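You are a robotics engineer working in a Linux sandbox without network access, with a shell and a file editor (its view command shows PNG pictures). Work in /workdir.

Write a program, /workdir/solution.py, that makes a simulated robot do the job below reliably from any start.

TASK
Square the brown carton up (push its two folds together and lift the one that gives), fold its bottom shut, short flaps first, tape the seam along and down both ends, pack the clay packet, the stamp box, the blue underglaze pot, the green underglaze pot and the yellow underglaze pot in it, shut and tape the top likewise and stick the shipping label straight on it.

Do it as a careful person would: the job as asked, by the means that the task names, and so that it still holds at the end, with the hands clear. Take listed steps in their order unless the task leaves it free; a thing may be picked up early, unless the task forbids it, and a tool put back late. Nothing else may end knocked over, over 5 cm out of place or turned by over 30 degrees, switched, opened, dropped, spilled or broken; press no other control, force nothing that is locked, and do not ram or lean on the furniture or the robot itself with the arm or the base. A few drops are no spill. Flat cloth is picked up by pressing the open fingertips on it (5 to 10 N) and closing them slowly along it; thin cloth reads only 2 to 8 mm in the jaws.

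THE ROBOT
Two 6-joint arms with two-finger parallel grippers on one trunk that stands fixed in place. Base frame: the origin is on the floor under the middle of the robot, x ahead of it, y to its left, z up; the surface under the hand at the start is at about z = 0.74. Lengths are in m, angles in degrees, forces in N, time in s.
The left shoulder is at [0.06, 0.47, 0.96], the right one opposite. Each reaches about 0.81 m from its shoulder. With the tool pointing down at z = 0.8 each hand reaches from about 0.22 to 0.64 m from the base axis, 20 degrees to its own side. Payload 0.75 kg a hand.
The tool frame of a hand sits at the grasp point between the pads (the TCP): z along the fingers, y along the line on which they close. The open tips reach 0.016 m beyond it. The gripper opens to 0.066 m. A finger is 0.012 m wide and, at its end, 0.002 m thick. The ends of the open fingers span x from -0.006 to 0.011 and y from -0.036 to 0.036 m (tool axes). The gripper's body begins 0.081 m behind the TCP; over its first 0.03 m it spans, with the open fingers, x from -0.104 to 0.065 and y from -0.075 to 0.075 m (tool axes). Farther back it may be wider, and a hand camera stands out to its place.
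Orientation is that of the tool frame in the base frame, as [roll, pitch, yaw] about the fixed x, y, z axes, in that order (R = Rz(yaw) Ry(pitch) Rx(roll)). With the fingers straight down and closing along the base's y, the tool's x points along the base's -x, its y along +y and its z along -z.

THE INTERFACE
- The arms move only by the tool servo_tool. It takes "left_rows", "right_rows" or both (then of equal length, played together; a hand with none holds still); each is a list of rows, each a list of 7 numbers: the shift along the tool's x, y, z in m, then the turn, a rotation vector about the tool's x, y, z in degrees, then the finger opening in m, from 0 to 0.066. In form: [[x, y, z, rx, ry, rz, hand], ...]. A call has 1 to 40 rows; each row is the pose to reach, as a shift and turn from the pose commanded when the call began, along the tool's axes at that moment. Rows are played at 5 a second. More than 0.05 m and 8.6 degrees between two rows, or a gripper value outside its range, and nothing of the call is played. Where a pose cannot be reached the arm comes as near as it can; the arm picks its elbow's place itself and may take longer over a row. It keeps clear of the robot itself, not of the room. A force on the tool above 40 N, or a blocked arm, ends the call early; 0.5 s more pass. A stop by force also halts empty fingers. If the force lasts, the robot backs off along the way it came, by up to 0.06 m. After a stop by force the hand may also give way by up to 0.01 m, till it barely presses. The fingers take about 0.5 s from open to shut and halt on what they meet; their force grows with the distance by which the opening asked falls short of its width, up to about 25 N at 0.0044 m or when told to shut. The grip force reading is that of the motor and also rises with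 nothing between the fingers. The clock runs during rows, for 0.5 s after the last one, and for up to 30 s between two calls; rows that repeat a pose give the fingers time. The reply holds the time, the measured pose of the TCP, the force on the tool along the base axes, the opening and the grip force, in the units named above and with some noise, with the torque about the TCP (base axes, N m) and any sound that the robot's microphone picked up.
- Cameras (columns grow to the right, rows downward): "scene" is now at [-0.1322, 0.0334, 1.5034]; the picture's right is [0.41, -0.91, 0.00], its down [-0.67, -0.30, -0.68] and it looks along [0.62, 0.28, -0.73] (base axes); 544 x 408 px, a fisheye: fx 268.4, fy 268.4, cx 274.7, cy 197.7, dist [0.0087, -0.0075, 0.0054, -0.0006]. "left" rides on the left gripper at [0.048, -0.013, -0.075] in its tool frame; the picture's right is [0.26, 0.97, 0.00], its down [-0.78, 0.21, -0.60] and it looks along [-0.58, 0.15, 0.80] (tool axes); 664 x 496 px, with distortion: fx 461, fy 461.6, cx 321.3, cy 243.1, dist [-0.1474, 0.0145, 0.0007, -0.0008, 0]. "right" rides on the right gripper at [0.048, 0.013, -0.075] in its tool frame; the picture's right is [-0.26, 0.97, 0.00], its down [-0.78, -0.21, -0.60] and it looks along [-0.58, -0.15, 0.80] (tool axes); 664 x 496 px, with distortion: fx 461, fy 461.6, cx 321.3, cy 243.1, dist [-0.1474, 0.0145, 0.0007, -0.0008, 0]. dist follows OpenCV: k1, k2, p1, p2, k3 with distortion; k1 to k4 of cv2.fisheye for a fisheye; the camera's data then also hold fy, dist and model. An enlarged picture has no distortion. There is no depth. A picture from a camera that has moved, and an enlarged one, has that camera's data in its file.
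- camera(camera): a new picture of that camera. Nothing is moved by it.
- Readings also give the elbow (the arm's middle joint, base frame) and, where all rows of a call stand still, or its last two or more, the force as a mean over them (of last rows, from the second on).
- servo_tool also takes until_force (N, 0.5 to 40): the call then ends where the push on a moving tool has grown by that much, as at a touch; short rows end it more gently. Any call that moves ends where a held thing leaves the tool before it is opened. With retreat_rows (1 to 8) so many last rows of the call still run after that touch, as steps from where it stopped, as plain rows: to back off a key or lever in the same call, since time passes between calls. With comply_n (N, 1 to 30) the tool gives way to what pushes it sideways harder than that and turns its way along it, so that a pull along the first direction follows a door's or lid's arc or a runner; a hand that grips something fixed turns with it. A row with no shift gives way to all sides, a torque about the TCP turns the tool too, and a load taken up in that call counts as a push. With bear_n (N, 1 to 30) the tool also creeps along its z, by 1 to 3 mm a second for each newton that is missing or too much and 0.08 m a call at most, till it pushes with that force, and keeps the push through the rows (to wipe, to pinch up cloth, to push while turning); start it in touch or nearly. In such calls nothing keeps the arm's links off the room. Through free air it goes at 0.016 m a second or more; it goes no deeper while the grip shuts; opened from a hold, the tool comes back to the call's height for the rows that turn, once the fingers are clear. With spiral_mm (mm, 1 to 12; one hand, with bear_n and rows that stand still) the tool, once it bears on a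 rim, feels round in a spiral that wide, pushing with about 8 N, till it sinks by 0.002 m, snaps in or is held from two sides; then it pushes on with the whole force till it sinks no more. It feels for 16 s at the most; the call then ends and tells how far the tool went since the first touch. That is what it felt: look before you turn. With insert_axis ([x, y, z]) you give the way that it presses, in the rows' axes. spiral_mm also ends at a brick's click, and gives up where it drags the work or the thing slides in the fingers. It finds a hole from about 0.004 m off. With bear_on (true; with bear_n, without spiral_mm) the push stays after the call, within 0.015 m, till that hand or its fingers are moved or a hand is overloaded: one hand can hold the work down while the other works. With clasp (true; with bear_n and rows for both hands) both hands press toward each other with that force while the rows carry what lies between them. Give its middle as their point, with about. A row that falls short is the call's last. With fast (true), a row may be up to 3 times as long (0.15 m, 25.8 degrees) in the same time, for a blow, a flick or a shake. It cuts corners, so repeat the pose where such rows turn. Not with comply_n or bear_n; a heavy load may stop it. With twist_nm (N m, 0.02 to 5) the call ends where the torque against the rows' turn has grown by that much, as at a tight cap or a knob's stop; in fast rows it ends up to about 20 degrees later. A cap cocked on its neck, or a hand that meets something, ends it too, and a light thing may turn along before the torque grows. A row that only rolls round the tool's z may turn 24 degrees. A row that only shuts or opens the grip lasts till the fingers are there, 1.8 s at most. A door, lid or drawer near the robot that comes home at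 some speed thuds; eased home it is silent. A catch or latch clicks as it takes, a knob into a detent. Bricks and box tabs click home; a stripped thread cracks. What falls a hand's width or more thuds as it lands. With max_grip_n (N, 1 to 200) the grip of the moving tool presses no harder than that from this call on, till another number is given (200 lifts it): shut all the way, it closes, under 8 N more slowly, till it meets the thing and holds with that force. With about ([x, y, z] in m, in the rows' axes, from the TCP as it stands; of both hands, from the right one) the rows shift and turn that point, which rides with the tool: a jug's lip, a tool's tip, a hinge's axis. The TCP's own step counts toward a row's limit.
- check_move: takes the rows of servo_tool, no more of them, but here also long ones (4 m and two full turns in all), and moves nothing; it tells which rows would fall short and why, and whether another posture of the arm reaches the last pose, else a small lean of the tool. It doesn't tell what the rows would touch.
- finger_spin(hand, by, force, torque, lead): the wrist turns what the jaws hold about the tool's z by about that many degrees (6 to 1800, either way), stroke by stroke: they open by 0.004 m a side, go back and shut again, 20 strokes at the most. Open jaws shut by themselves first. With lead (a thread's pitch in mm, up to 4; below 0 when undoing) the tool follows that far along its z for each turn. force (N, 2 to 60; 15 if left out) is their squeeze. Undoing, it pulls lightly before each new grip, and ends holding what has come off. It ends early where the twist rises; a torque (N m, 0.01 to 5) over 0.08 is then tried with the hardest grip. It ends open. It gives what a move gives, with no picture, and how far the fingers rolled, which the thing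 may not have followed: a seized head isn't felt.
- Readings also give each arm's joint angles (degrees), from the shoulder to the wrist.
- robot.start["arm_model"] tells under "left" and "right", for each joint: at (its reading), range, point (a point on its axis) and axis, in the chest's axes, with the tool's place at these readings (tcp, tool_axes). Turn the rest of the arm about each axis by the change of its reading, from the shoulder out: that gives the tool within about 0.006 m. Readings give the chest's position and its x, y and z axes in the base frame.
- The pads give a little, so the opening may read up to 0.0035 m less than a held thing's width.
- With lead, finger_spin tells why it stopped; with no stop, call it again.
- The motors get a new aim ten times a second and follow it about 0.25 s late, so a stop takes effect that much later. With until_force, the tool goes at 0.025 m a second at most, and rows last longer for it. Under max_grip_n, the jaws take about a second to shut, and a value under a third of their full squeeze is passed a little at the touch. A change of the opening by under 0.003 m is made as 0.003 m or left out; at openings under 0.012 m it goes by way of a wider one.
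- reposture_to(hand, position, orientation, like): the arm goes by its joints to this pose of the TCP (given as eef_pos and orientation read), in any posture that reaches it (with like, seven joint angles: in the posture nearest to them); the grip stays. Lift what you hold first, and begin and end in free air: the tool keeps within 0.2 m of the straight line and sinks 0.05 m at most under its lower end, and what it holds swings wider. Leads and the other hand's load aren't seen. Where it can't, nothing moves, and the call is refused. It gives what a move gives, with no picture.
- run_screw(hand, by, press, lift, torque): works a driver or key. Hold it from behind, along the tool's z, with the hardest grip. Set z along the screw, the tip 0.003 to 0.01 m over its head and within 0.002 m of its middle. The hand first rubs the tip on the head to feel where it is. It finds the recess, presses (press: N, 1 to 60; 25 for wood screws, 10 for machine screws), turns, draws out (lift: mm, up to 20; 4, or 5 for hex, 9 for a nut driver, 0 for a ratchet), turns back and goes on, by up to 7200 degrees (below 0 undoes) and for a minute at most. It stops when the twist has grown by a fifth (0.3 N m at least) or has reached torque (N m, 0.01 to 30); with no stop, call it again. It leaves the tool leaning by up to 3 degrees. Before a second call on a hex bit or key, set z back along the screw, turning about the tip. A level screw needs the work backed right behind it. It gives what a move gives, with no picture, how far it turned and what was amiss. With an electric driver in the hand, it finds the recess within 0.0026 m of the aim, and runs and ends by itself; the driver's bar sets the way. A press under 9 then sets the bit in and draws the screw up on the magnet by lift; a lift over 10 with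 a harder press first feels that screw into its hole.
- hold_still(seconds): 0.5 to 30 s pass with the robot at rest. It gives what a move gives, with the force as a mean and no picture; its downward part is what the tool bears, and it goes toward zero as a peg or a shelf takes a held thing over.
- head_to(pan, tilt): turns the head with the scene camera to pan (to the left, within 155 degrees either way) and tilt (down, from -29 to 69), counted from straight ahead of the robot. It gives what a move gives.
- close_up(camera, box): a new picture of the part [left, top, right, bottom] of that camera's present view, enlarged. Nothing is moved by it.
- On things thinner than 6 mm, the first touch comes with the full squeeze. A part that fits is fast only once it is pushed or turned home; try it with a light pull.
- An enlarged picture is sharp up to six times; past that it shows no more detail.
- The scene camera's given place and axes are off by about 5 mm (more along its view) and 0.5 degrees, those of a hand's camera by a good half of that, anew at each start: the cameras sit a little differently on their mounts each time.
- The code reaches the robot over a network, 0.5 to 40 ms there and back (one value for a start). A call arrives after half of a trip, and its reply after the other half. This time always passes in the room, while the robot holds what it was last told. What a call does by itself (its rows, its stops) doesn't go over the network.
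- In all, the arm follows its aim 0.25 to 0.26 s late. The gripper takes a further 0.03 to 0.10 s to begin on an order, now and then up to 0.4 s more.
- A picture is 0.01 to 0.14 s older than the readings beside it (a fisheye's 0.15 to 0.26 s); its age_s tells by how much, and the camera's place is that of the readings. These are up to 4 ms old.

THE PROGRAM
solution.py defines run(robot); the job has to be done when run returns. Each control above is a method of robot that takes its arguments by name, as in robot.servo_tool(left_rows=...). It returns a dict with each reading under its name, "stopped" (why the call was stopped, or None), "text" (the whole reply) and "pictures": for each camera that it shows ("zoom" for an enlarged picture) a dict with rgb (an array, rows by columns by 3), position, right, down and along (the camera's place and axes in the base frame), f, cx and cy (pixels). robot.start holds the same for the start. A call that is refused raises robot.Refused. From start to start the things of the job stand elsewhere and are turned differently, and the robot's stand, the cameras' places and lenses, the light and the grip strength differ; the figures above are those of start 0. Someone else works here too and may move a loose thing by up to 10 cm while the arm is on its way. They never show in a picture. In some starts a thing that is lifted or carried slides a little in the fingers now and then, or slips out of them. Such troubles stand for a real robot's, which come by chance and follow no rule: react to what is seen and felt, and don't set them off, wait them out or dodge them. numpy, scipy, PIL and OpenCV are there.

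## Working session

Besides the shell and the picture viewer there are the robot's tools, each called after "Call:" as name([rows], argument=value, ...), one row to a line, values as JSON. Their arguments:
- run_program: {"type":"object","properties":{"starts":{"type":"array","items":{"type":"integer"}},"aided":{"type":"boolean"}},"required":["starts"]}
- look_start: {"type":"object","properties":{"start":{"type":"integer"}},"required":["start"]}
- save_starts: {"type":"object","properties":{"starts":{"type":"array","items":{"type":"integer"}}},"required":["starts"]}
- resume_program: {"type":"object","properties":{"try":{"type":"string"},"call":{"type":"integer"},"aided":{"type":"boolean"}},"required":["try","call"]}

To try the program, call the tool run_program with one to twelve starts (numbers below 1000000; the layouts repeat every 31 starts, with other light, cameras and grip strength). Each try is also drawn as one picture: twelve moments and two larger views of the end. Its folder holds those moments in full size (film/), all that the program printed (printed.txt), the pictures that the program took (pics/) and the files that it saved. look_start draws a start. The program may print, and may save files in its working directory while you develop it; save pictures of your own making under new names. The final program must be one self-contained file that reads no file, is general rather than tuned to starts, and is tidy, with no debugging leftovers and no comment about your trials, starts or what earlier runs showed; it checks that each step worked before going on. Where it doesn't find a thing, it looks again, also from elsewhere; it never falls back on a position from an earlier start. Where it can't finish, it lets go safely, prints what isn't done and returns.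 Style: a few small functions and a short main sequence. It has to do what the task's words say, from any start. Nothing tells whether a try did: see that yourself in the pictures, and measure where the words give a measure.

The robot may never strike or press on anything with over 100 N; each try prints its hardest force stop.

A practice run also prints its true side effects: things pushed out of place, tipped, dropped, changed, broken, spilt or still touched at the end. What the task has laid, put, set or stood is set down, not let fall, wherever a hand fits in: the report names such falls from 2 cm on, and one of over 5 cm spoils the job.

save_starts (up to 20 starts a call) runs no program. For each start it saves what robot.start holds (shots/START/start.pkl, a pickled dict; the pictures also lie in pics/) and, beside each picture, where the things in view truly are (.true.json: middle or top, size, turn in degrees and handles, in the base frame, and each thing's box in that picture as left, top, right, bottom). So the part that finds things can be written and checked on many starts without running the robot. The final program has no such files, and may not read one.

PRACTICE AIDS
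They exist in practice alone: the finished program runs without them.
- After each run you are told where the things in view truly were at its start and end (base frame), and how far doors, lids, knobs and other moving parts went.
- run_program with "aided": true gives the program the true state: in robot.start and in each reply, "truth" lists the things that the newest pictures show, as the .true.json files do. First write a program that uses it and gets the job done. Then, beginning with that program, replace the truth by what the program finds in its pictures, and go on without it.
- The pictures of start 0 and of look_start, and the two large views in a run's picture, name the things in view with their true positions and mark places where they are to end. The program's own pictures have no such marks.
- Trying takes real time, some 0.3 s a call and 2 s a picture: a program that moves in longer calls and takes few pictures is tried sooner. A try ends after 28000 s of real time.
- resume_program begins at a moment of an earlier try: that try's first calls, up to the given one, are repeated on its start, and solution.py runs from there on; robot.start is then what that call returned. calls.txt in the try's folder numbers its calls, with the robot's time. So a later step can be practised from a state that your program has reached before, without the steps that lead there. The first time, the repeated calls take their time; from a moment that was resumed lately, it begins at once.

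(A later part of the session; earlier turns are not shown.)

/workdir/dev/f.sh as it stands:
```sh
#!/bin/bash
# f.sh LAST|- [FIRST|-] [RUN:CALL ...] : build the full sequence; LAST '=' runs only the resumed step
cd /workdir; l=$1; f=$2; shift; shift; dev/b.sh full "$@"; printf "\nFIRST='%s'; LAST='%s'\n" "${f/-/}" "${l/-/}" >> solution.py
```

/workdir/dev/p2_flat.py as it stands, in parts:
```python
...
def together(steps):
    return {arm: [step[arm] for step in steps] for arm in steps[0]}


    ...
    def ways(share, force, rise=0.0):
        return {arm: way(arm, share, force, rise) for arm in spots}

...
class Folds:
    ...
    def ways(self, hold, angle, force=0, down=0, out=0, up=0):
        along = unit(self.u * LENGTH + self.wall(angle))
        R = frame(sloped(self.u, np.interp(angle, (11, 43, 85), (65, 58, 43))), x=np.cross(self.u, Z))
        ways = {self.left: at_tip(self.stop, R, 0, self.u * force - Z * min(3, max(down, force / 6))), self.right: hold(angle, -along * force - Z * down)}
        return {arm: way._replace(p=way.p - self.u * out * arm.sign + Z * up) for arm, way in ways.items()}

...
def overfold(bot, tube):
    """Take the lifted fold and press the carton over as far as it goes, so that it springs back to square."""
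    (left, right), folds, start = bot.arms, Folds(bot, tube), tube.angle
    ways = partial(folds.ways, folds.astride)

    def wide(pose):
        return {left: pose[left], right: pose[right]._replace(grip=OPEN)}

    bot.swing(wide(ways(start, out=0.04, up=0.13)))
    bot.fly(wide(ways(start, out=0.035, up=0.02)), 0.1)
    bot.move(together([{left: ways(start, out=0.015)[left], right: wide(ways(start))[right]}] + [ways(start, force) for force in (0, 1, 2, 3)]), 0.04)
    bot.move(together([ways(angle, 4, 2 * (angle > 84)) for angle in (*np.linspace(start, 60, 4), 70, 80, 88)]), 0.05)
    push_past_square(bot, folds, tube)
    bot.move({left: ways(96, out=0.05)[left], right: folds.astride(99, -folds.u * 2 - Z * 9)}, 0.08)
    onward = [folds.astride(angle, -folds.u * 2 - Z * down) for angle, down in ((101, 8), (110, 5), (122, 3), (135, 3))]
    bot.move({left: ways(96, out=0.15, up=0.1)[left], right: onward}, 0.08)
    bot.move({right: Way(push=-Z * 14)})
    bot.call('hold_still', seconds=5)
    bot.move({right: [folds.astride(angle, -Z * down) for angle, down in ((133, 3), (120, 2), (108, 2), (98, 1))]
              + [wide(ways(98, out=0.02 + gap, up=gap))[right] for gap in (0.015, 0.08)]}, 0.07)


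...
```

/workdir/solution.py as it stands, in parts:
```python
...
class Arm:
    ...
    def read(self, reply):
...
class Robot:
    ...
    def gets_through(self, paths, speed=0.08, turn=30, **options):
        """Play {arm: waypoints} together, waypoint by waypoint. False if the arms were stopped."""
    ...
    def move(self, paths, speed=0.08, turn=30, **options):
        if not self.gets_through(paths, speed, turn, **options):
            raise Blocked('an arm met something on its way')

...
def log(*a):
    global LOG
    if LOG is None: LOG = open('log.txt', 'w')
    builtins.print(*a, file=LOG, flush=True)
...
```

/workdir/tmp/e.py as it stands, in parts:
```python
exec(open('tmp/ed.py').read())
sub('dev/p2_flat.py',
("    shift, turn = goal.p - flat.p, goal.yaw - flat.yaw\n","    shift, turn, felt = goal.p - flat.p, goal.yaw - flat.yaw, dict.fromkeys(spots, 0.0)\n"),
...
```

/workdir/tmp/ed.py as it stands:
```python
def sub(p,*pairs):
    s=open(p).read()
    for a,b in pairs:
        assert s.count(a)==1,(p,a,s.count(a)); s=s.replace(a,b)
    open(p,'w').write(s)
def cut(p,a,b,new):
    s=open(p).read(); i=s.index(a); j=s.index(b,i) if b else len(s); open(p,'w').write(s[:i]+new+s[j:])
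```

```bash
cd /workdir && python3 - <<'E'
exec(open('tmp/ed.py').read())
sub('dev/p2_flat.py',
("""    bot.move(together([{left: ways(start, out=0.015)[left], right: wide(ways(start))[right]}] + [ways(start, force) for force in (0, 1, 2, 3)]), 0.04)
""",
"""    on_table = ways(start, 0, 1.5, out=0.03)[left]
    bot.gets_through({left: on_table}, 0.03)
    log('   touch', left)
    folds.stop += Z * (left.p[2] - on_table.p[2])
    nearer = {left: ways(start, out=0.015, up=0.001)[left], right: wide(ways(start))[right]}
    bot.move(together([nearer] + [ways(start, force) for force in (0, 1, 2, 3)]), 0.04)
    log('   slid', *bot.arms)
"""))
E
dev/f.sh stand open 150_start86:130; tail -5 solution.py; cat dev/full.py | head -80
```

```text
/workdir/runs/150_start86 130 open
        b.mem['step']=NAMES[i]; log('##',NAMES[i],b.n); persist(b,B,STEPS[i][1])

RESUME = b'\x80\x04\x95\x1b\x11\x00\x00\x00\x00\x00\x00]\x94}\x94(\x8c\x01n\x94K\x82\x8c\x03mem\x94}\x94\x8c\x04step\x94\x8c\x04open\x94s\x8c\x05scene\x94}\x94(\x8c\x08position\x94\x8c\x16numpy._core.multiarray\x94\x8c\x0c_reconstruct\x94\x93\x94\x8c\x05numpy\x94\x8c\x07ndarray\x94\x93\x94K\x00\x85\x94C\x01b\x94\x87\x94R\x94(K\x01K\x03\x85\x94h\r\x8c\x05dtype\x94\x93\x94\x8c\x02f8\x94\x89\x88\x87\x94R\x94(K\x03\x8c\x01<\x94NNNJ\xff\xff\xff\xffJ\xff\xff\xff\xffK\x00t\x94b\x89C\x18\x8ec\x8a\x91\xe5\xc4\xc0\xbf\xca_5\xe8\xe0i\x89\xbf\x89\xb4\xf1\x9b\xa5\x06\xf8?\x94t\x94b\x8c\x05right\x94h\x0ch\x0fK\x00\x85\x94h\x11\x87\x94R\x94(K\x01K\x03\x85\x94h\x19\x89C\x18B[\x9c\x0e}<\xc1\xbfH\x99T\x1c\t\xb5\xef\xbf\x8f\xae\x85\x8e\x08\xe3p?\x94t\x94b\x8c\x04down\x94h\x0ch\x0fK\x00\x85\x94h\x11\x87\x94R\x94(K\x01K\x03\x85\x94h\x19\x89C\x18\x13\x97S\xbd\xff\xf0\xe8\xbf\x8e\xe4\xcf\'\x8fs\xba?c*9\xa8\x16\xc6\xe3\xbf\x94t\x94b\x8c\x05along\x94h\x0ch\x0fK\x00\x85\x94h\x11\x87\x94R\x94(K\x01K\x03\x85\x94h\x19\x89C\x18Q\xa2\x03\x9e\xc5\x94\xe3?+\xff\x82S\xc2\x1d\xb6\xbf\x1d\xe9\xf5\x15\x97(\xe9\xbf\x94t\x94b\x8c\x01f\x94G@p\xc6fffff\x8c\x02cx\x94G@q+33333\x8c\x02cy\x94G@h\xb6fffff\x8c\x02fy\x94G@p\xc6fffff\x8c\x04dist\x94h\x0ch\x0fK\x00\x85\x94h\x11\x87\x94R\x94(K\x01K\x04\x85\x94h\x19\x89C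 \xa85\xcd;N\xd1\x81?\xb8\x1e\x85\xebQ\xb8~\xbf\xae\xd8_vO\x1ev?a2U0*\xa9C\xbf\x94t\x94b\x8c\x05model\x94\x8c\x07fisheye\x94\x8c\x05age_s\x94G?\xcc\xed\x91hr\xb0!u\x8c\ncorrection\x94h\x0ch\x0fK\x00\x85\x94h\x11\x87\x94R\x94(K\x01K\x03\x85\x94h\x19\x89C\x18\xa8?\x01z9\xac@\xbf\x16\xfd]\xbd\xf9\xff[\xbf\x9c\x8c\x9b~\xc4\x92t?\x94t\x94bh\x0ch\x0fK\x00\x85\x94h\x11\x87\x94R\x94(K\x01K\x03K\x03\x86\x94h\x19\x89CH\xf3(\xbb\xaa\xdf\xff\xef?\x83+q\xcc\x1a\xb5p\xbf\xe2\xe1p\x8d\xd9\xddn\xbfw\xdbi\xe2\x8c\xc7p?\x82\xc1\xb1\x81\xd7\xff\xef?\xd4G\x06\xa4\xd1#s?V:\x7f\x90\xb9\xb5n?\xf2\xee\x80\xb5\xed3s\xbfW\xa2\x8a7\xda\xff\xef?\x94t\x94bh\x0ch\x0fK\x00\x85\x94h\x11\x87\x94R\x94(K\x01K\x03\x85\x94h\x16\x8c\x02f4\x94\x89\x88\x87\x94R\x94(K\x03h\x1aNNNJ\xff\xff\xff\xffJ\xff\xff\xff\xffK\x00t\x94b\x89C\x0c\xd8\xffq?0\xe6\x81?\xb0\xc8\x85?\x94t\x94b\x87\x94\x8c\x05bench\x94}\x94(\x8c\x05goods\x94}\x94(\x8c\tstamp box\x94(h\x0ch\x0fK\x00\x85\x94h\x11\x87\x94R\x94(K\x01K\x03\x85\x94h\x19\x89C\x18\x02\x00\x00\x00\x00\x00\xd8?\xcd\xcc\xcc\xcc\xcc\xcc\xdc?\xaeG\xe1z\x14\xae\xe7?\x94t\x94bKZK\x01K\x00t\x94\x8c\x0bclay packet\x94(h\x0ch\x0fK\x00\x85\x94h\x11\x87\x94R\x94(K\x01K\x03\x85\x94h\x19\x89C\x18\x9a\x99\x99\x99\x99\x99\xd1?\xcd\xcc\xcc\xcc\xcc\xcc\xdc?\xaeG\xe1z\x14\xae\xe7?\x94t\x94bKZK\x01K\x00t\x94\x8c\nyellow pot\x94(h\x0ch\x0fK\x00\x85\x94h\x11\x87\x94R\x94(K\x01K\x03\x85\x94h\x19\x89C\x18J\xe1z\x14\xaeG\xd9?H\xe1z\x14\xaeG\xe1?\xaeG\xe1z\x14\xae\xe7?\x94t\x94bKZK\x01K\x00t\x94\x8c\x08blue pot\x94(h\x0ch\x0fK\x00\x85\x94h\x11\x87\x94R\x94(K\x01K\x03\x85\x94h\x19\x89C\x18\x9a\x99\x99\x99\x99\x99\xd1?H\xe1z\x14\xaeG\xe1?\xaeG\xe1z\x14\xae\xe7?\x94t\x94bKZK\x01K\x00t\x94\x8c\tgreen pot\x94(h\x0ch\x0fK\x00\x85\x94h\x11\x87\x94R\x94(K\x01K\x03\x85\x94h\x19\x89C\x18r=\n\xd7\xa3p\xd5?H\xe1z\x14\xaeG\xe1?\xaeG\xe1z\x14\xae\xe7?\x94t\x94bKZK\x01K\x00t\x94u\x8c\x04tube\x94h\x0ch\x0fK\x00\x85\x94h\x11\x87\x94R\x94(K\x01K\x03\x85\x94h\x19\x89C\x18\x1d\xc9\x15!\xfcL\xd6?\xafE\x99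;`\x06\x99\xbf\xaeG\xe1z\x14\xae\xe7?\x94t\x94bh\n\x8c\x06scalar\x94\x93\x94h\x16\x8c\x02f8\x94\x89\x88\x87\x94R\x94(K\x03h\x1aNNNJ\xff\xff\xff\xffJ\xff\xff\xff\xffK\x00t\x94bC\x08}s\xfb!\xdb\xd6U\xc0\x94\x86\x94R\x94h\x8dh\x90C\x08r\x08\xb6\x12R\xf7B@\x94\x86\x94R\x94\x87\x94\x8c\x03box\x94N\x8c\x04near\x94h\x8dh\x90C\x08\xba\x1e\x85\xebQ\xb8\xce?\x94\x86\x94R\x94\x8c\x04left\x94h\x8dh\x90C\x08\xb0E\xb6\xf3\xfd\xd4\xd8?\x94\x86\x94R\x94\x8c\x05label\x94h\x0ch\x0fK\x00\x85\x94h\x11\x87\x94R\x94(K\x01K\x03\x85\x94h\x19\x89C\x180\x0e.\x1ds\x9e\xe2?r\xfb\xe5\x93\x15\xc3\xc3?\xaeG\xe1z\x14\xae\xe7?\x94t\x94bh\x8dh\x90C\x08\x81v\x87\x14\x03\xd4\x18@\x94\x86\x94R\x94h\x8dh\x90C\x08\x9a\x99\x99\xe1\t\xe7\xe7?\x94\x86\x94R\x94\x87\x94\x8c\x03gun\x94h\x0ch\x0fK\x00\x85\x94h\x11\x87\x94R\x94(K\x01K\x03\x85\x94h\x19\x89C\x18\xe0\x93\xa8\x0c\x8f$\xdd?\x9bQ\'\xf8\xd4!\xe0\xbf\xcf\xf7S\xe3\xa5\x9b\xe8?\x94t\x94bh\x8dh\x90C\x08\xc1\xca\xa1E\xb6\xf3)@\x94\x86\x94R\x94h\x8dh\x90C\x08\xebQ\xb8\x86+e\xe6?\x94\x86\x94R\x94\x87\x94\x8c\x08gun_home\x94h\xb3h\xb9h\xbc\x87\x94\x8c\x04flat\x94h\x0ch\x0fK\x00\x85\x94h\x11\x87\x94R\x94(K\x01K\x03\x85\x94h\x19\x89C\x18\x9e^)\xcb\x10\xc7\xd6?\x08=\x9bU\x9f\xab\xbd\xbf\xaeG\xe1z\x14\xae\xe7?\x94t\x94bh\x8dh\x90C\x08\x81\xb3\x94,\'\x0cV\xc0\x94\x86\x94R\x94h\x8dh\x90C\x08I\x92$\x91f \xe2?\x94\x86\x94R\x94\x87\x94uh\x9e}\x94(\x8c\x04side\x94h\x9e\x8c\x04sign\x94K\x01\x8c\x08shoulder\x94h\x0ch\x0fK\x00\x85\x94h\x11\x87\x94R\x94(K\x01K\x03\x85\x94h\x19\x89C\x18\xb8\x1e\x85\xebQ\xb8\xae?\x14\xaeG\xe1z\x14\xde?\xb8\x1e\x85\xebQ\xb8\xee?\x94t\x94b\x8c\x06errors\x94h\x0ch\x0fK\x00\x85\x94h\x11\x87\x94R\x94(K\x01K\x0c\x85\x94h\x19\x89C`\x83\x7f\xaa\x8f\x12w\xe0?hP\xf0t"\x96\xda\xbf\xe3J_q\xbf\x02\xb2?\xa2\xc3\xe6\x06\x9e\x86\xef\xbf\xc8m\xc4B\xcc\xd9\x05\xc02D\x91%\x18U\x12@j\xf1Ia\xcc\x0b\x82\xbf<\x04\x88\n\xdbII?v\xc6\x17\xf2\xd1\xb3l?\x7fia\xc6za\xb4?\xca\x05H\xd6&\xe5\xb4\xbf\xf3\x1d\x1fL\xbe\x0b\xad\xbf\x94t\x94b\x8c\x06weight\x94K\x00\x8c\x06middle\x94h\x0ch\x0fK\x00\x85\x94h\x11\x87\x94R\x94(K\x01K\x03\x85\x94h\x19\x89C\x18\x00\x00\x00\x00\x00\x00\x00\x00\x00\x00\x00\x00\x00\x00\x00\x00\x00\x00\x00\x00\x00\x00\x00\x00\x94t\x94b\x8c\x05lever\x94h\xe3\x8c\x07as_read\x94h\x0ch\x0fK\x00\x85\x94h\x11\x87\x94R\x94(K\x01K\x03\x85\x94h\x19\x89C\x18\xc2\x17&S\x05\xa3\xd2?\x96C\x8bl\xe7\xfb\xdd?=\n\xd7\xa3p=\xf1?\x94t\x94bh\x0ch\x0fK\x00\x85\x94h\x1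1\x87\x94R\x94(K\x01K\x03K\x03\x86\x94h\x19\x89CH\xee\x1f\ti\xe1\xe2\xef\xbf\x93\xc65`|U\xb3?D\xb2\xcb\xb5\xc1\x1b\xa3\xbf\xa1M\xce\x9e\xcb\xa0\xb3?"\xf9\x17\xc2\x17\xe4\xef?U\xec\xcd\x80R\x1c\x9f\xbf(\xdc\xf7\xc9X\xde\xa1?\xb6i\xc8x\x11\xf7\xa0\xbf.\x98{1\x82\xf6\xef\xbf\x94t\x94b\x86\x94\x8c\x05force\x94h\x0ch\x0fK\x00\x85\x94h\x11\x87\x94R\x94(K\x01K\x03\x85\x94h\x19\x89C\x18\x9a\x99\x99\x99\x99\x99\x11@\xcd\xcc\xcc\xcc\xcc\xcc\xec\xbf\xcd\xcc\xcc\xcc\xcc\xcc\x04@\x94t\x94b\x8c\x05width\x94G?\xb0\xde\xd2\x88\xcep;\x8c\x01q\x94h\x0ch\x0fK\x00\x85\x94h\x11\x87\x94R\x94(K\x01K\x06\x85\x94h\x19\x89C0\x9a\x99\x99\x99\x99\x99\xf1\xbf33333\xb36\xc0\x9a\x99\x99\x99\x99Y[@333333\xfb?\x00\x00\x00\x00\x00\xe0W@\x9a\x99\x99\x99\x99\x99\x15\xc0\x94t\x94b\x8c\x01p\x94h\x0ch\x0fK\x00\x85\x94h\x11\x87\x94R\x94(K\x01K\x03\x85\x94h\x19\x89C\x18\xe6\x89\n\xca\x81,\xd3?\xa5\x006o\x06\x13\xde?\xeclN6+B\xf1?\x94t\x94b\x8c\x01R\x94h\x0ch\x0fK\x00\x85\x94h\x11\x87\x94R\x94(K\x01K\x03K\x03\x86\x94h\x19\x89CH\t\xec\xf2\xdb\xe6\xfe\xef\xbf\'(\x06\x9b\xcd\x93n?\xc8I\xea\x00BS\x90?\xc4\xf1\x80\x91\n\xf6l?\x96\xa5@\x07R\xff\xef?\xd9\xe7\x99\x1f\xb5]\x89\xbf\x81\x04\x87\xc1\x07_\x90\xbfH\xb9\xc6\x85I?\x89\xbfaC\x9a\x95T\xfe\xef\xbf\x94t\x94b\x8c\x04goal\x94(h\x0ch\x0fK\x00\x85\x94h\x11\x87\x94R\x94(K\x01K\x03\x85\x94h\x19\x89C\x18333333\xd3?\x14\xaeG\xe1z\x14\xde?G\xe1z\x14\xaeG\xf1?\x94t\x94bh\x0ch\x0fK\x00\x85\x94h\x11\x87\x94R\x94(K\x01K\x03K\x03\x86\x94h\x19\x89CH\x00\x00\x00\x00\x00\x00\xf0\xbf\x98\x80}\xe1p\xe5Q\xbc\xe0\x89-\xc0`=\x1f<\xe2\xc3$\'TRE<\xff\xff\xff\xff\xff\xff\xef?l\xa0u\x8bx\xfeU<\xf2\xe1C$7+8\xbc(\xbf\x14\xe9\x0e\x03D<\xfe\xff\xff\xff\xff\xff\xef\xbf\x94t\x94bG?\xb0\xe5`A\x897Lh\x0ch\x0fK\x00\x85\x94h\x11\x87\x94R\x94(K\x01K\x03\x85\x94h\x19\x89C\x18\x00\x00\x00\x00\x00\x00\x00\x00\x00\x00\x00\x00\x00\x00\x00\x00\x00\x00\x00\x00\x00\x00\x00\x00\x94t\x94bt\x94\x8c\x07command\x94h\x0ch\x0fK\x00\x85\x94h\x11\x87\x94R\x94(K\x01K\x03\x85\x94h\x19\x89C\x18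;4\xba!\xe9o\xd2?\x04\xcb\xe3\x16O\x15\xde?1\xa2\xc3\t\xf8G\xf1?\x94t\x94bh\x0ch\x0fK\x00\x85\x94h\x11\x87\x94R\x94(K\x01K\x03K\x03\x86\x94h\x19\x89CHi\x9at\xac:\xe3\xef\xbf\x85\xdeR[\xab\xcd\xb3?\x80`\x98\x8e\xd5i\xa0\xbfa\x0f\x9a\xf9\x1c\x03\xb4?\xdf\xd77\x14\\\xe4\xef?\xbc\x04xh\xca\x9d\x99\xbf\x7f\x98`\xd6\x05\xbc\x9e?r-\x87\xf1\xb1\x17\x9c\xbf\x84V\xca{9\xf9\xef\xbf\x94t\x94b\x86\x94\x8c\x06goal_q\x94h\x0ch\x0fK\x00\x85\x94h\x11\x87\x94R\x94(K\x01K\x06\x85\x94h\x19\x89C0\xb9\xe65\xba\xa1\xf2C@\xae\xdf\x087\x06\xae(@\xb6\xfa\x88\x17\x8a\xd1\\@\xe5\xe0zt,zC@\xbch\x14\xc0\x01\x7fB@Q\x11\xf4\x1d/!,@\x94t\x94b\x8c\x05slack\x94h\x0ch\x0fK\x00\x85\x94h\x11\x87\x94R\x94(K\x01K\x06\x85\x94h\x19\x89C0\x00\x00\x00\x00\x00\x00\xd0?\x00\x00\x00\x00\x00\x00\xe0?R\xb8\x1e\x85\xebQ\xd8?\xecQ\xb8\x1e\x85\xeb\xc1?\xb8\x1e\x85\xebQ\xb8\xbe\xbfR\xb8\x1e\x85\xebQ\xd8?\x94t\x94bu\x8c\x05right\x94}\x94(h\xcfjC\x01\x00\x00h\xd0J\xff\xff\xff\xffh\xd1h\x0ch\x0fK\x00\x85\x94h\x11\x87\x94R\x94(K\x01K\x03\x85\x94h\x19\x89C\x18\xb8\x1e\x85\xebQ\xb8\xae?\x14\xaeG\xe1z\x14\xde\xbf\xb8\x1e\x85\xebQ\xb8\xee?\x94t\x94bh\xd8h\x0ch\x0fK\x00\x85\x94h\x11\x87\x94R\x94(K\x01K\x0c\x85\x94h\x19\x89C`j\xc2Q\xd0F\xc0\xdc\xbf \\\x8fgD\xcb\xb4?\x15\xf9J\xd9!}\xe2\xbf\xf0\x14\xd8\xdd\xbf\xf5\xfc?G\x8fT\x9d\xcce\xf0?Jl:\xf9=\xb8\xf1\xbf=\xd0\xfa\xa4\xb0Wp?\xde\xf4\x8f<\xe4~Z?\xc3\x87\xc6k@\xf9m\xbf\xd8\xc0\x1ao\xc1\xca\xae?\x96\x08\xa77\xe5\x99\xcf\xbfi$\xbb\xe8\xcc\x1e\xa7\xbf\x94t\x94bh\xdfK\x00h\xe0h\xe3h\xe7h\xe3h\xe8h\x0ch\x0fK\x00\x85\x94h\x11\x87\x94R\x94(K\x01K\x03\x85\x94h\x19\x89C\x18\xff\xb2{\xf2\xb0P\xd3?\x12\x83\xc0\xca\xa1E\xde\xbf\x8a\x1fc\xeeZB\xf1?\x94t\x94bh\x0ch\x0fK\x00\x85\x94h\x11\x87\x94R\x94(K\x01K\x03K\x03\x86\x94h\x19\x89CH\x1a\xf1\xf8\xd8z\xfd\xef\xbf1\xd4X\x18\xe3\x97\x90?R+>\x11]:\x93?\xf3\xc1\xa0\xf6\xd1\x14\x90?\xbe\x80E,\x1e\xfc\xef?B\x890\xa3M\x1c\x9b\xbf<\x13\x18\x8d~\xa8\x93\xbf\xc2\xd6A\x86\xdd\xcc\x9a\xbf\n\x82\xd9\x02\xaf\xfb\xef\xbf\x94t\x94b\x86\x94h\xf6h\x0ch\x0fK\x00\x85\x94h\x11\x87\x94R\x94(K\x01K\x03\x85\x94h\x19\x89C\x18\x9a\x99\x99\x99\x99\x99\xc9?ffffff\xe6?ffffff\x06\xc0\x94t\x94bh\xfdG?\xb0\xde\xd2\x88\xcep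;h\xfeh\x0ch\x0fK\x00\x85\x94h\x11\x87\x94R\x94(K\x01K\x06\x85\x94h\x19\x89C0\x00\x00\x00\x00\x00\x00\xe0?33333\xb36\xc0\xcd\xcc\xcc\xcc\xccL[@\x00\x00\x00\x00\x00\x00\xf8\xbffffff&W@\xcd\xcc\xcc\xcc\xcc\xcc\xf4?\x94t\x94bj\x05\x01\x00\x00h\x0ch\x0fK\x00\x85\x94h\x11\x87\x94R\x94(K\x01K\x03\x85\x94h\x19\x89C\x18Lf\xb6&,6\xd3?\xae@\xdd\xa4\xb1\xfd\xdd\xbf\xe9\xd3\x83\xae\x00M\xf1?\x94t\x94bj\x0c\x01\x00\x00h\x0ch\x0fK\x00\x85\x94h\x11\x87\x94R\x94(K\x01K\x03K\x03\x86\x94h\x19\x89CHU(+s\x9c\xff\xef\xbf?=\xbb\x13\xadlf?H\x89i\x99\xaa&\x83?\xb8\xb9\n,\x82\xcef?i\xd5\xbd\xdf\xdd\xff\xef?\x83\xf6|3>et?\xb1b\xa3\xbdp\x1f\x83\xbfp8\xb8\x18K\x80t?\xd9\xf7\xc0N\x8a\xff\xef\xbf\x94t\x94bj\x13\x01\x00\x00(h\x0ch\x0fK\x00\x85\x94h\x11\x87\x94R\x94(K\x01K\x03\x85\x94h\x19\x89C\x18333333\xd3?\x14\xaeG\xe1z\x14\xde\xbfG\xe1z\x14\xaeG\xf1?\x94t\x94bh\x0ch\x0fK\x00\x85\x94h\x11\x87\x94R\x94(K\x01K\x03K\x03\x86\x94h\x19\x89CH\xff\xff\xff\xff\xff\xff\xef\xbf\xca*\xbb\xc6\x1d\x1aM<\x00\xc6x5\x93\x19\x1b<\x18S%/3$\x1f<\xff\xff\xff\xff\xff\xff\xef?>A\\\xb29Yb<\xe0(\xa7\x9e\x15e1\xbc\xea\xf1*\x1e\xae\xe4S\xbc\xff\xff\xff\xff\xff\xff\xef\xbf\x94t\x94bG?\xb0\xe5`A\x897Lh\x0ch\x0fK\x00\x85\x94h\x11\x87\x94R\x94(K\x01K\x03\x85\x94h\x19\x89C\x18\x00\x00\x00\x00\x00\x00\x00\x00\x00\x00\x00\x00\x00\x00\x00\x00\x00\x00\x00\x00\x00\x00\x00\x00\x94t\x94bt\x94j\'\x01\x00\x00h\x0ch\x0fK\x00\x85\x94h\x11\x87\x94R\x94(K\x01K\x03\x85\x94h\x19\x89C\x18!,\x11\xc7MB\xd3?/\xa51\x84\xbac\xde\xbf\xd6\x85*J\\[\xf1?\x94t\x94bh\x0ch\x0fK\x00\x85\x94h\x11\x87\x94R\x94(K\x01K\x03K\x03\x86\x94h\x19\x89CH\xf6 [\x8c\xbb\xf6\xef\xbf\xa8\xcb#\xf5+U\x9c?\xd9\xcb2\xc4"\xcd\xa3?<Z\xc6Tq\'\x9b?\x8b\xfc\x81\x85p\xf9\xef?^\xb44\xfb\xe9\xae\x9e\xbfY<,c\xbe5\xa4\xbf\x1e\tFO/\x99\x9d\xbf\x859\x8f\xaa0\xf6\xef\xbf\x94t\x94b\x86\x94j5\x01\x00\x00h\x0ch\x0fK\x00\x85\x94h\x11\x87\x94R\x94(K\x01K\x06\x85\x94h\x19\x89C0\x08\n\x9ae\x9e\xef\x1f@\xa0\xf0\x03\xb86\x96\xeb\xbf\xa1v\r+\x85\xae^@\xdc\xdeC\xb3\xd6%K@\xc8\x9b\x11\xbf\xdcjP@R\xf3\xb7\xd3\xba\xde5\xc0\x94t\x94bj<\x01\x00\x00h\x0ch\x0fK\x00\x85\x94h\x11\x87\x94R\x94(K\x01K\x06\x85\x94h\x19\x89C0\x00\x00\x00\x00\x00\x00\xd0?\x00\x00\x00\x00\x00\x00\xe0?R\xb8\x1e\x85\xebQ\xd8?\xecQ\xb8\x1e\x85\xeb\xc1?\xb8\x1e\x85\xebQ\xb8\xbe\xbfR\xb8\x1e\x85\xebQ\xd8\xbf\x94t\x94buua.'

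FIRST='open'; LAST='stand'
NAMES='cal clear open stand spread short long flip flare pack back short2 long2 label'.split()
def main(b):
    b.quiet=True; B=b.bench=b.bench or Bench(b); b.mem['step']=b.mem.get('step','cal').replace('bring','spread')
    if B.box and B.box.flaps is None: B.box=B.box._replace(flaps=np.zeros(4))
    for i in range(NAMES.index(FIRST or b.mem['step']),NAMES.index(b.mem['step'] if LAST=='=' else LAST or NAMES[-1])+1):
        b.mem['step']=NAMES[i]; log('##',NAMES[i],b.n); persist(b,B,STEPS[i][1])
```

Call:
resume_program(try="150_start86", call=130, aided=true)

```text
start 86: the program ran to its end; ended at 323 s after 22 calls; force stops 0; side effects: none; picture: runs/151_start86/film.png
truly, at the start (base frame, m): brown carton middle [0.454, -0.101, 0.742], turned -73.0 degrees; clay packet middle [0.479, 0.312, 0.759], turned -62.0 degrees; brown carton inside top [0.406, -0.116, 0.818], turned -73.0 degrees; stamp box middle [0.488, 0.105, 0.756], turned -90.0 degrees; blue underglaze pot middle [0.332, 0.331, 0.763], turned 44.0 degrees; green underglaze pot middle [0.32, 0.24, 0.763], turned -124.0 degrees; yellow underglaze pot middle [0.404, 0.141, 0.763], turned 51.0 degrees; shipping label middle [0.583, 0.153, 0.815], turned -84.0 degrees; brown carton left bottom flap middle [0.357, -0.094, 0.748], turned to 0.0 degrees (shut 90.0, open 0.0); brown carton front bottom flap middle [0.364, -0.129, 0.742], turned to 0.0 degrees (shut 90.0, open 0.0); brown carton left wall middle [0.443, -0.068, 0.748], turned to 2.0 degrees (shut 90.0, open 0.0); brown carton back bottom flap middle [0.408, -0.272, 0.751], turned to 0.0 degrees (shut 90.0, open 0.0); brown carton back wall middle [0.497, -0.245, 0.751], turned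 to 178.0 degrees (shut 90.0, open 0.0); brown carton left top flap middle [0.529, -0.041, 0.748], turned to 0.0 degrees (shut 90.0, open 0.0); brown carton front top flap middle [0.543, -0.074, 0.742], turned to 0.0 degrees (shut 90.0, open 0.0); brown carton back top flap middle [0.587, -0.217, 0.751], turned to 0.0 degrees (shut 90.0, open 0.0)
truly, at the end (base frame, m): brown carton middle [0.321, -0.026, 0.871], turned -84.0 degrees; clay packet middle [0.26, 0.45, 0.759], turned -90.0 degrees; brown carton inside top [0.397, -0.018, 0.921], turned -84.0 degrees; stamp box middle [0.364, 0.45, 0.756], turned -90.0 degrees; blue underglaze pot middle [0.265, 0.54, 0.763], turned 44.0 degrees; green underglaze pot middle [0.324, 0.54, 0.763], turned -125.0 degrees; yellow underglaze pot middle [0.382, 0.539, 0.763], turned 55.0 degrees; shipping label middle [0.583, 0.153, 0.815], turned -84.0 degrees; brown carton back bottom flap middle [0.467, -0.018, 0.965], turned to 10.8 degrees (shut 90.0, open 0.0); brown carton front bottom flap middle [0.321, -0.026, 0.965], turned to 0.4 degrees (shut 90.0, open 0.0); brown carton right bottom flap middle [0.409, -0.133, 0.961], turned to -0.1 degrees (shut 90.0, open 0.0); brown carton left bottom flap middle [0.386, 0.089, 0.961], turned to 0.4 degrees (shut 90.0, open 0.0); brown carton back wall middle [0.475, -0.018, 0.871], turned to 93.0 degrees (shut 90.0, open 0.0); brown carton right wall middle [0.41, -0.133, 0.871], turned to 87.0 degrees (shut 90.0, open 0.0); brown carton left wall middle [0.386, 0.089, 0.871], turned to 87.0 degrees (shut 90.0, open 0.0); brown carton back top flap middle [0.474, -0.018, 0.778], turned to 1.0 degrees (shut 90.0, open 0.0)
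truly, parts that move: brown carton left bottom flap turns from 90 (shut) to 0 (open) degrees: 0 at the start, 0 to 0.4 on the way, 0.4 at the end; brown carton front bottom flap turns from 90 (shut) to 0 (open) degrees: 0 at the start, 0 to 0.4 on the way, 0.4 at the end; brown carton left wall turns from 90 (shut) to 0 (open) degrees: 2 at the start, 2 to 135 on the way, 87 at the end; brown carton back bottom flap turns from 90 (shut) to 0 (open) degrees: 0 at the start, -17 to 27.9 on the way, 10.8 at the end; brown carton back wall turns from 90 (shut) to 0 (open) degrees: 178 at the start, 45 to 178 on the way, 93 at the end; brown carton left top flap turns from 90 (shut) to 0 (open) degrees: 0 at the start, 0 to 0 on the way, 0 at the end; brown carton front top flap turns from 90 (shut) to 0 (open) degrees: 0 at the start, 0 to 0 on the way, 0 at the end; brown carton back top flap turns from 90 (shut) to 0 (open) degrees: 0 at the start, 0 to 3 on the way, 1 at the end
```

```bash
cd /workdir && grep -n "touch\|slid\|over\|tube" runs/151_start86/log.txt | cut -c1-200; echo; awk '/## pack/,/## label/' runs/150_start1077/log.txt | cut -c1-220 | head -90; cat dev/p5_items.py
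```

```text
2:   touch L p342,129,758 e0,3,3 r0,0,-1 f-8,11,16 w0 q40,32,117,69,27,-23 |
3:   slid L p348,100,759 e5,3,0 r0,0,1 f-2,8,5 w0 q43,34,111,64,26,-15 | R p357,-236,838 e-1,3,-1 r0,0,0 f-3,-3,0 w30 q16,19,129,71,48,-45 |
4:   over ('5,2,0', '-85,92')
6:145 tube 353,-31,740 -85,92 err -1,1 0,1

## pack 339
   seen clay packet ('-8,7,0', 0, np.float64(0.7), 0.038)
   grip 0.0518
   score 0.123 -67,-52,-8,-53
349 box 362,57,851 89 skew 3 err 5,3 1,0 -67,-52,-8,-53 bb=90 bt=-8 fb=90 ft=-72 rb=94 rt=-50
   in L p367,21,796 e-1,0,-5 r1,1,0 f-2,1,-4 w52 q58,50,62,-2,65,57 |
   down L p370,18,782 e1,-3,3 r-1,0,0 f-1,0,2 w52 q58,51,63,-2,62,56 |
   seen stamp box ('-9,3,0', -1, np.float64(0.62), 0.032)
   grip 0.049
   ! 364 persist>pack_all>pack>pick>lift>gets_through heard: thud stopped in row 9 (left hand): the held thing left the tool; the commanded pose is now the measured one
364 L p275,361,972 e0,0,0 r0,0,0 f2,-1,0 w1 q29,-20,128,-2,68,26 |
   seen stamp box ('-9,3,0', 0, np.float64(0.58), 0.032)
   grip 0.049
   score 0.109 -67,-52,-7,-50
378 box 362,54,851 88 skew 3 err 4,3 0,0 -67,-52,-7,-50 bb=90 bt=-8 fb=90 ft=-72 lt=-48 rb=90 rt=-49
   ! 379 persist>pack_all>pack>travel>swing>fly>gets_through heard: thud stopped in row 5 (left hand): the held thing left the tool; the commanded pose is now the measured one
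379 L p342,259,994 e0,0,0 r0,0,0 f0,1,1 w0 q39,0,103,-3,74,36 |
   seen stamp box ('-7,5,0', -1, np.float64(0.61), 0.032)
   grip 0.049
   score 0.108 -67,-53,-7,-49
393 box 362,55,851 88 skew 3 err 4,3 0,1 -67,-53,-7,-49 bb=90 bt=-8 fb=90 ft=-72 lt=-48 rb=90 rt=-49
   in L p375,109,797 e0,0,-4 r0,0,-1 f4,-4,-3 w49 q51,37,87,-3,53,49 |
   down L p376,109,784 e2,0,5 r0,0,-1 f-3,2,9 w49 q51,39,87,-3,50,49 |
   seen blue pot ('-10,7,0', 0, np.float64(0.8), 0.046)
   grip 0.0389
   score 0.109 -68,-52,-8,-50
409 box 362,55,851 87 skew 3 err 5,3 -1,1 -68,-52,-8,-50 bb=90 bt=-8 fb=90 ft=-72 rb=90 rt=-49
   in L p405,87,807 e1,1,-1 r0,0,0 f-5,5,-1 w39 q50,43,74,-2,60,48 |
   down L p406,87,786 e1,1,0 r0,0,0 f0,0,0 w39 q50,45,75,-2,57,48 |
   seen green pot ('-10,9,0', 0, np.float64(0.78), 0.046)
   grip 0.0389
   score 0.107 -67,-53,-8,-50
425 box 362,55,851 88 skew 3 err 5,3 0,1 -67,-53,-8,-50 bb=90 bt=-8 fb=90 ft=-72 rb=90 rt=-49
   in L p387,37,808 e2,2,0 r0,0,0 f-5,6,0 w39 q55,48,64,-2,65,54 |
   down L p388,35,790 e3,0,4 r0,0,0 f-2,2,6 w39 q55,50,64,-2,63,54 |
   seen yellow pot ('-9,6,0', 0, np.float64(0.85), 0.046)
   grip 0.0389
   score 0.111 -70,-54,-7,-49
441 box 363,56,851 88 skew 3 err 6,4 0,0 -70,-54,-7,-49 bb=90 bt=-8 fb=90 ft=-72 lb=90 rb=90 rt=-49
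   in L p356,77,805 e-1,-1,-3 r0,0,0 f1,-2,-3 w39 q55,39,83,-3,56,54 |
   down L p356,77,786 e0,-1,0 r0,0,0 f0,-1,2 w39 q55,40,83,-3,53,54 |
## back 449
   score 0.124 -70,-51,-8,-50
452 box 363,55,851 88 skew 3 err 6,3 0,0 -70,-51,-8,-50 lt=-48 rt=-48
   score 0.114 -67,-16,-6,-14
461 box 390,-98,851 135 skew 2 err 5,2 -1,0 -67,-16,-6,-14 bt=-8 rt=-14
## short2 461
   T bw=93 fb=90 lb=90 lt=156 lw=87 rb=90 rt=147 rw=87 ('436,-42,797', -44.0, 90) ('383,-98,748', -44.0, None)
   score 0.173 -66,94,-7,93
470 box 387,-101,851 138 skew 2 err 4,2 0,0 -66,94,-7,93 bt=-8 rt=94
## long2 470
7,6 -14,0 l:110,-19,-53 r:-113,-11,-53 L16,71,19 e-10,-10,0 R-5,-70,56 e0,-1,-1 bt=22 fb=90 ft=-2 lb=90 lt=94 lw=87 rt=94
7,6 -14,-1 l:110,-19,-53 r:-113,-11,-53 L16,70,19 e-10,-10,0 R-4,-48,43 e-2,-2,-5 bb=90 bt=46 fb=90 ft=-2 lt=94 lw=87 rt=94
6,0 -13,0 l:110,-18,-54 r:-113,-9,-54 L16,59,50 e-9,-8,-7 R-3,-31,9 e-2,-2,5 bb=90 bt=90 fb=90 ft=16 lt=94 lw=87 rt=93
3,1 -2,0 l:110,-18,-54 r:-113,-9,-54 L15,48,46 e-1,1,-4 R-3,-31,9 e-2,-2,4 bb=90 bt=90 fb=90 ft=30 lt=94 lw=87 rt=93
3,1 4,0 l:110,-18,-54 r:-113,-9,-54 L11,39,32 e8,6,-1 R-3,-31,9 e-2,-2,4 bb=90 bt=90 fb=90 ft=52 lt=94 lw=87 rt=93
 l:110,-18,-54 r:-113,-9,-54 L11,31,8 e7,4,4 R-3,-31,9 e-1,-2,4 bb=90 bt=90 fb=90 ft=90 lt=94 lw=87 rt=93
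   score 0.084 38,93,87,89
489 box 381,-109,851 142 skew 1 err 3,1 0,-1 38,93,87,89 bb=90 bt=90 fb=90 ft=40 lt=94 rt=93
   score 0.097 91,93,91,94
496 box 381,-109,851 142 skew 1 err 3,2 0,-1 91,93,91,94 bb=90 bt=90 fb=90 ft=90 lb=90 lt=94 rt=93
   gun 472,-533,769 5 0,0,0 0
   ! no IK 504 right 3 530,-528,950 d 0.538 persist>seal>tape>take_gun>try_gun>fly>gets_through
   gun score 0.63 -6,5,-8
509 seen -102,-7,42 held -10,0,-17 -3,13,-1
-155,40 115 pv 13 1 true -157,0,39 be 114 ln 0 f 6,-6,-7 l:112,-2,-57
-150,-42 134 pv 13 0 true -150,-1,-46 be 132 ln -1 f 9,-8,-4 l:112,-2,-57
-126,-42 134 pv 13 0 true -126,1,-51 be 133 ln -1 f -9,8,-6 l:112,-2,-57
   ! 514 persist>seal>tape>roll_tape>roll_up_far_end>go>gets_through heard: rip
-125,-32 134,9 pv 13 -9 true -125,2,-52 be 126 ln -2 f -15,8,-6 l:112,-2,-57
   ! 515 persist>seal>tape>roll_tape>roll_up_far_end>go>gets_through heard: rip
-125,8 130,8 pv 13 -9 true -124,5,-12 be 123 ln -1 f -6,0,-8 l:112,-2,-57
-125,14 124,1 pv 14 -6 true -134,5,-7 be 117 ln 0 f -8,8,-4 l:112,-2,-57
-120,38 116 pv 13 -6 true -138,2,18 be 109 ln 0 f -4,4,-5 l:112,-2,-57
-94,30 108 pv 12 -3 true -106,-1,18 be 104 ln -1 f -4,5,-5 l:112,-2,-57
   patch score 0.47
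519 seen -109,-3,30 miss 0,0,-3
-87,28 107 pv 12 -3 true -98,1,18 be 103 ln 0 f -5,7,-3 l:112,-2,-57
   ! 521 persist>seal>tape>roll_tape>roll_along_seam>land>go>gets_through heard: rip
-87,12 103,1,9 pv 10 6 true -80,-6,13 be 107 ln -2 f -5,4,6 l:112,-2,-57
   sunk 0.0026
   ! 522 persist>seal>tape>roll_tape>roll_along_seam>follow>go>gets_through heard: rip
-75,12 99,1,9 pv 10 6 true -63,-5,13 be 103 ln -1 f -3,4,5 l:112,-2,-57
   patch score 0.54
523 seen -70,-5,12 miss 0,0,-3
   ! 524 persist>seal>tape>roll_tape>roll_along_seam>follow>go>gets_through heard: rip
-50,12 93,1,9 pv 10 6 true -38,-3,12 be 97 ln 0 f -4,4,6 l:112,-2,-57
   patch score 0.53
525 seen -40,-3,12 miss 0,0,-1
   ! 526 persist>seal>tape>roll_tape>roll_along_seam>follow>go>gets_through heard: rip


# ---------------------------------------------------------------- the goods

CARRY_HEIGHT, PARKED = TABLE + 0.14, 0.345

# The way of each just over the carton's floor (along the seam, across it); it pushes the one before to the end wall.
# The flat goods lie at the ends, so that the short flaps have room to fold in.
PACKING = {'clay packet': [(-0.042, 0.014)],
           'stamp box': [(0.03, 0.016), (-0.029, 0.016), (0.05, 0.016)],
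           'blue pot': [(-0.014, 0.016), (0.033, 0.016), (0.025, 0.049)],
           'green pot': [(-0.016, 0.005), (-0.033, 0.014), (-0.027, 0.032)],
           'yellow pot': [(0.018, 0)]}

# Points on the outside of the open hand (tool axes): the fingers, the rail and the two cameras.
HAND_POINTS = np.array([(x, y * side, z) for side in (1, -1) for x, y, z in (
    (0, 0.036, 0.016), (0, 0.046, -0.012), (0, 0.056, -0.04), (0.02, 0.075, -0.07), (-0.02, 0.075, -0.07),
    (0.065, 0.025, -0.063), (-0.104, 0.025, -0.096))])

# How a hand takes a good: its closing line turned from the good's width, its lean about that line, and its roll.
Grasp = namedtuple('Grasp', 'arm twist lean roll')


def grasp_way(grasp, good, grip=None):
    toward = azimuth(good.p - grasp.arm.shoulder)
    closing = heading(toward + 90 + wrap(good.yaw + grasp.twist - toward - 90, 180))
    R = rot(closing, grasp.lean) @ rot(np.cross(Z, closing), grasp.roll) @ frame(-Z, closing)
    return Way(level(good.p, TABLE + good.kind.grasp), R, grip)


def within_reach(arm, way):
    return arm.reaches(way) and arm.reaches(way._replace(p=level(way.p, CARRY_HEIGHT)))


def choose_grasp(bench, name, arms):
    """The most upright grasp that is within reach and keeps clear of the neighbours."""
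    good, blocks, pot = bench.goods[name], bench.blocks(name), is_round(bench.goods[name].kind)

    def awkwardness(g):
        return abs(g.lean) + 3 * abs(g.roll) + (0 if pot else 1.5 * abs(g.twist)) + 35 * arms.index(g.arm)

    options = product(arms, range(-90, 90, 15) if pot else range(-16, 17, 8), range(-40, 41, 5), [0] if pot else range(-16, 17, 4))
    best, lowest = None, np.inf
    for grasp in sorted(map(Grasp._make, options), key=awkwardness):
        if awkwardness(grasp) > lowest:
            break
        way = grasp_way(grasp, good)
        if within_reach(grasp.arm, way):
            crowding = max(0, 0.012 - clearance(way.p + HAND_POINTS @ way.R.T, blocks))
            cost = awkwardness(grasp) + 3000 * crowding + 2 * abs(way.R[0, 1])
            if cost < lowest:
                best, lowest = grasp, cost
    if best is None:
        raise Failure(f'the {name} is out of reach')
    return best


def travel(bot, arm, way, height):
    """Up to that height, and on it to over way."""
    if arm.goal.p[2] < height - 0.005:
        bot.fly({arm: arm.touch(level(arm.goal.p, height) + arm.goal.R @ Z * TIP, arm.goal.R)})
    bot.swing({arm: way._replace(p=level(way.p, height))})


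def holds(arm, kind):
    return -0.008 < arm.width - kind.width < 0.005


def look_closely(bot, arm, way, name, good, height):
    travel(bot, arm, way, height)
    bot.fly({arm: Way(way.p - way.R @ vec(-0.012, 0, 0.04) + Z * abs(way.R[2, 0]) * 0.03)})
    seen = fit_good(bot.picture(arm), GOODS[name], [good], 0.02, good.kind)
    log('   seen', name, seen and (mm(seen.p - good.p), round(seen.yaw - good.yaw), round(seen.score, 2), seen.kind.height))
    return seen


def lift(bot, arm, way, kind, height):
    """Close the jaws at way. True if they come up with a thing of that kind."""
    bot.fly({arm: way._replace(p=way.p - way.R @ Z * 0.04)}, 0.1)
    if not bot.gets_through({arm: way}, 0.06, until_force=22) or norm(arm.p - way.p) > 0.012:
        log('   off', arm)
        return False
    arm.trim(0.5)
    bot.move({arm: [Way(grip=0)] * 6}, max_grip_n=18)
    log('   grip', arm.width)
    if not holds(arm, kind):
        return False
    arm.hold(kind.weight, ZERO, ZERO)
    drawn = way.p - way.R @ Z * 0.04
    bot.move({arm: [Way(drawn), Way(level(drawn, height))]}, 0.12)
    return holds(arm, kind)


def let_go(bot, arm, opening, height):
    arm.hold(0, ZERO, ZERO)
    bot.move({arm: [Way(grip=opening)] * 3}, max_grip_n=200)
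    bot.fly({arm: arm.touch(level(arm.goal.p, height) + arm.goal.R @ Z * TIP, arm.goal.R, None, ZERO)}, 0.12)


def pick(bot, bench, name, arms, height):
    """The grasp, and how far the hand found the good from where the head's camera sees it."""
    for attempt in range(8):
        good, grasp = bench.goods[name], choose_grasp(bench, name, arms)
        arm, way = grasp.arm, grasp_way(grasp, good, OPEN)
        seen = look_closely(bot, arm, way, name, good, height) or (attempt > 1 and good)
        if seen and (seen.kind is not good.kind or norm(seen.p - good.p) > 0.016):
            bench.goods[name] = seen
        elif seen and lift(bot, arm, Way(level(seen.p, way.p[2]), rot(Z, seen.yaw - good.yaw) @ way.R), good.kind, height):
            return grasp, seen.p - good.p
        else:
            let_go(bot, arm, OPEN, height)
            bot.rest(arm)
            bench.see_good(name)
    raise Failure(f'the {name} cannot be picked up')


def set_down(bot, arm, kind, point, height):
    for _ in range(3):
        if bot.gets_through({arm: Way(point - Z * 0.002)}, 0.04, until_force=14) or arm.p[2] < point[2] + 0.013:
            break
    log('   down', arm)
    let_go(bot, arm, kind.width + 0.008, height)


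def look_for_dropped(bot, bench, name):
    for arm in bot.arms:
        if arm.weight:
            bench.goods[name] = bench.goods[name]._replace(p=level(arm.p, TABLE))
            let_go(bot, arm, OPEN, max(arm.p[2], TOP_UP + 0.12))
            bot.rest(arm)
    bench.see_good(name)


def parking_spots(bench):
    """Along the near edge, to the left of where the carton will be handled."""
    for y in (0.54, 0.45, 0.36, 0.63):
        near = max(0.275, bench.near + (0.035 if y < bench.left + 0.04 else -0.08))
        yield from (vec(x, y, TABLE) for x in np.arange(near, bench.near + 0.25, 0.01))


def handover_spots(bench):
    """Beside the flat carton, the nearest to the left arm first."""
    spots = [vec(x, y, TABLE) for x in np.arange(bench.near + 0.05, 0.56, 0.02) for y in np.arange(-0.14, 0.16, 0.02)]
    flat = Block(bench.flat.p, bench.flat.yaw, 0.38, 0.26, 0.01)
    return sorted((p for p in spots if clearance(p, [flat]) > 0.05), key=lambda p: norm(p - bench.bot.left.shoulder))


def choose_spot(bench, name, grasp, held):
    """A free spot, and the waypoint that stands the good on it."""
    arm, kind, blocks = grasp.arm, bench.goods[name].kind, bench.blocks(name)
    room = np.array([(x * 0.053, y * (kind.length / 2 + 0.015), 0.01) for x, y in product(np.linspace(-1, 1, 7), repeat=2)])
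    upright = rot(held[:, 1] * (1, 1, 0), grasp.lean) @ frame(-Z, held[:, 1])
    parking = product((90, -90, 0, 180), parking_spots(bench)) if arm.sign > 0 else []
    nearer = ((azimuth(held[:, 1]) + turn, spot) for spot in handover_spots(bench) for turn in (0, 20, -20, 40, -40))
    for yaw, spot in chain(parking, nearer):
        way = Way(level(spot, TABLE + kind.grasp), rot(Z, yaw - azimuth(held[:, 1])) @ upright)
        if within_reach(arm, way) and clearance(spot + room @ rot(Z, -yaw), blocks) > 0:
            return Good(spot, yaw, 1, kind), way
    raise Failure(f'there is no room for the {name}')


def shift(bot, bench, name):
    """Carry one of the goods to a parking spot, or with the right hand to where the left one reaches it."""
    grasp, _ = pick(bot, bench, name, bot.arms, CARRY_HEIGHT)
    arm = grasp.arm
    good, way = choose_spot(bench, name, grasp, arm.goal.R)
    travel(bot, arm, way, CARRY_HEIGHT)
    bot.fly({arm: Way(way.p + Z * 0.02)}, 0.1)
    set_down(bot, arm, good.kind, way.p, CARRY_HEIGHT)
    bench.goods[name] = good
    if good.p[1] < PARKED:
        bot.rest(arm)
        bench.see_good(name)


def clear_the_table(bot, bench):
    """Stand the goods aside, the nearest to the left arm first."""
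    for _ in range(12):
        waiting = [name for name, good in bench.goods.items() if good.p[1] < PARKED]
        if not waiting:
            return
        name = min(waiting, key=lambda name: norm(bench.goods[name].p - bot.left.shoulder))
        try:
            shift(bot, bench, name)
        except Dropped:
            look_for_dropped(bot, bench, name)
        except Blocked:
            bot.back_off(*bot.arms)
            bench.see_good(name)
    raise Failure('the goods cannot be stood aside')


def reach_in(bot, path):
    """Lower the left hand's load at the first point, if it can, and take it along path; higher, if it catches."""
    left = bot.left
    if not bot.gets_through({left: Way(path[0] + Z * 0.07)}, 0.12):
        return False
    left.trim()
    if not bot.gets_through({left: Way(path[0] + Z * 0.013)}, 0.05) or left.p[2] > path[0][2] + 0.025:
        log('   on top', left)
        return False
    for up in (0.02, 0.028):
        bot.gets_through({left: [Way(point + Z * up) for point in path for _ in range(3)]}, 0.05)
        log('   in', left)
        if norm((left.p - path[-1])[:2]) < 0.014:
            break
    return True


def pack(bot, bench, name):
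    left, height = bot.left, TOP_UP + 0.12
    bench.see_good(name)
    _, offset = pick(bot, bench, name, [left], height)
    kind = bench.goods[name].kind
    for aside in ((0, 0), (0.012, -0.008), (-0.012, -0.008)):
        box = bench.see_box(LAID_OUT, -50, free=())
        path = [level(box.top + offset * 0.8 + box.t * t + box.s * s, TABLE + 0.01 + kind.grasp) for t, s in PACKING[name]]
        path[0] += box.t * aside[0] + box.s * aside[1]
        travel(bot, left, Way(path[0], frame(-Z, x=-box.s)), height)
        if reach_in(bot, path):
            return set_down(bot, left, kind, path[-1], height)
    if left.p[2] > TOP_UP - 0.02:
        raise Failure(f'the {name} does not go into the carton')
    bot.move({left: Way(left.p)})
    let_go(bot, left, kind.width + 0.008, height)


def pack_all(bot, bench):
    """The left hand packs, while the right one holds the carton by a flap."""
    for name, _ in product(PACKING, range(4)):
        try:
            if name in bench.goods:
                pack(bot, bench, name)
                del bench.goods[name]
        except Dropped:
            if clearance(level(bot.left.p, TABLE), [Block(bench.box.top, azimuth(bench.box.t), LENGTH, WIDTH, HEIGHT)]) < -0.01:
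                let_go(bot, bot.left, bench.goods.pop(name).kind.width, TOP_UP + 0.12)
            else:
                look_for_dropped(bot, bench, name)
        except Blocked:
            bot.back_off(bot.left)
    if bench.goods:
        raise Failure('the goods keep slipping')
    let_go_of_short_flaps(bot, [bot.right], bench.box, 50)
```

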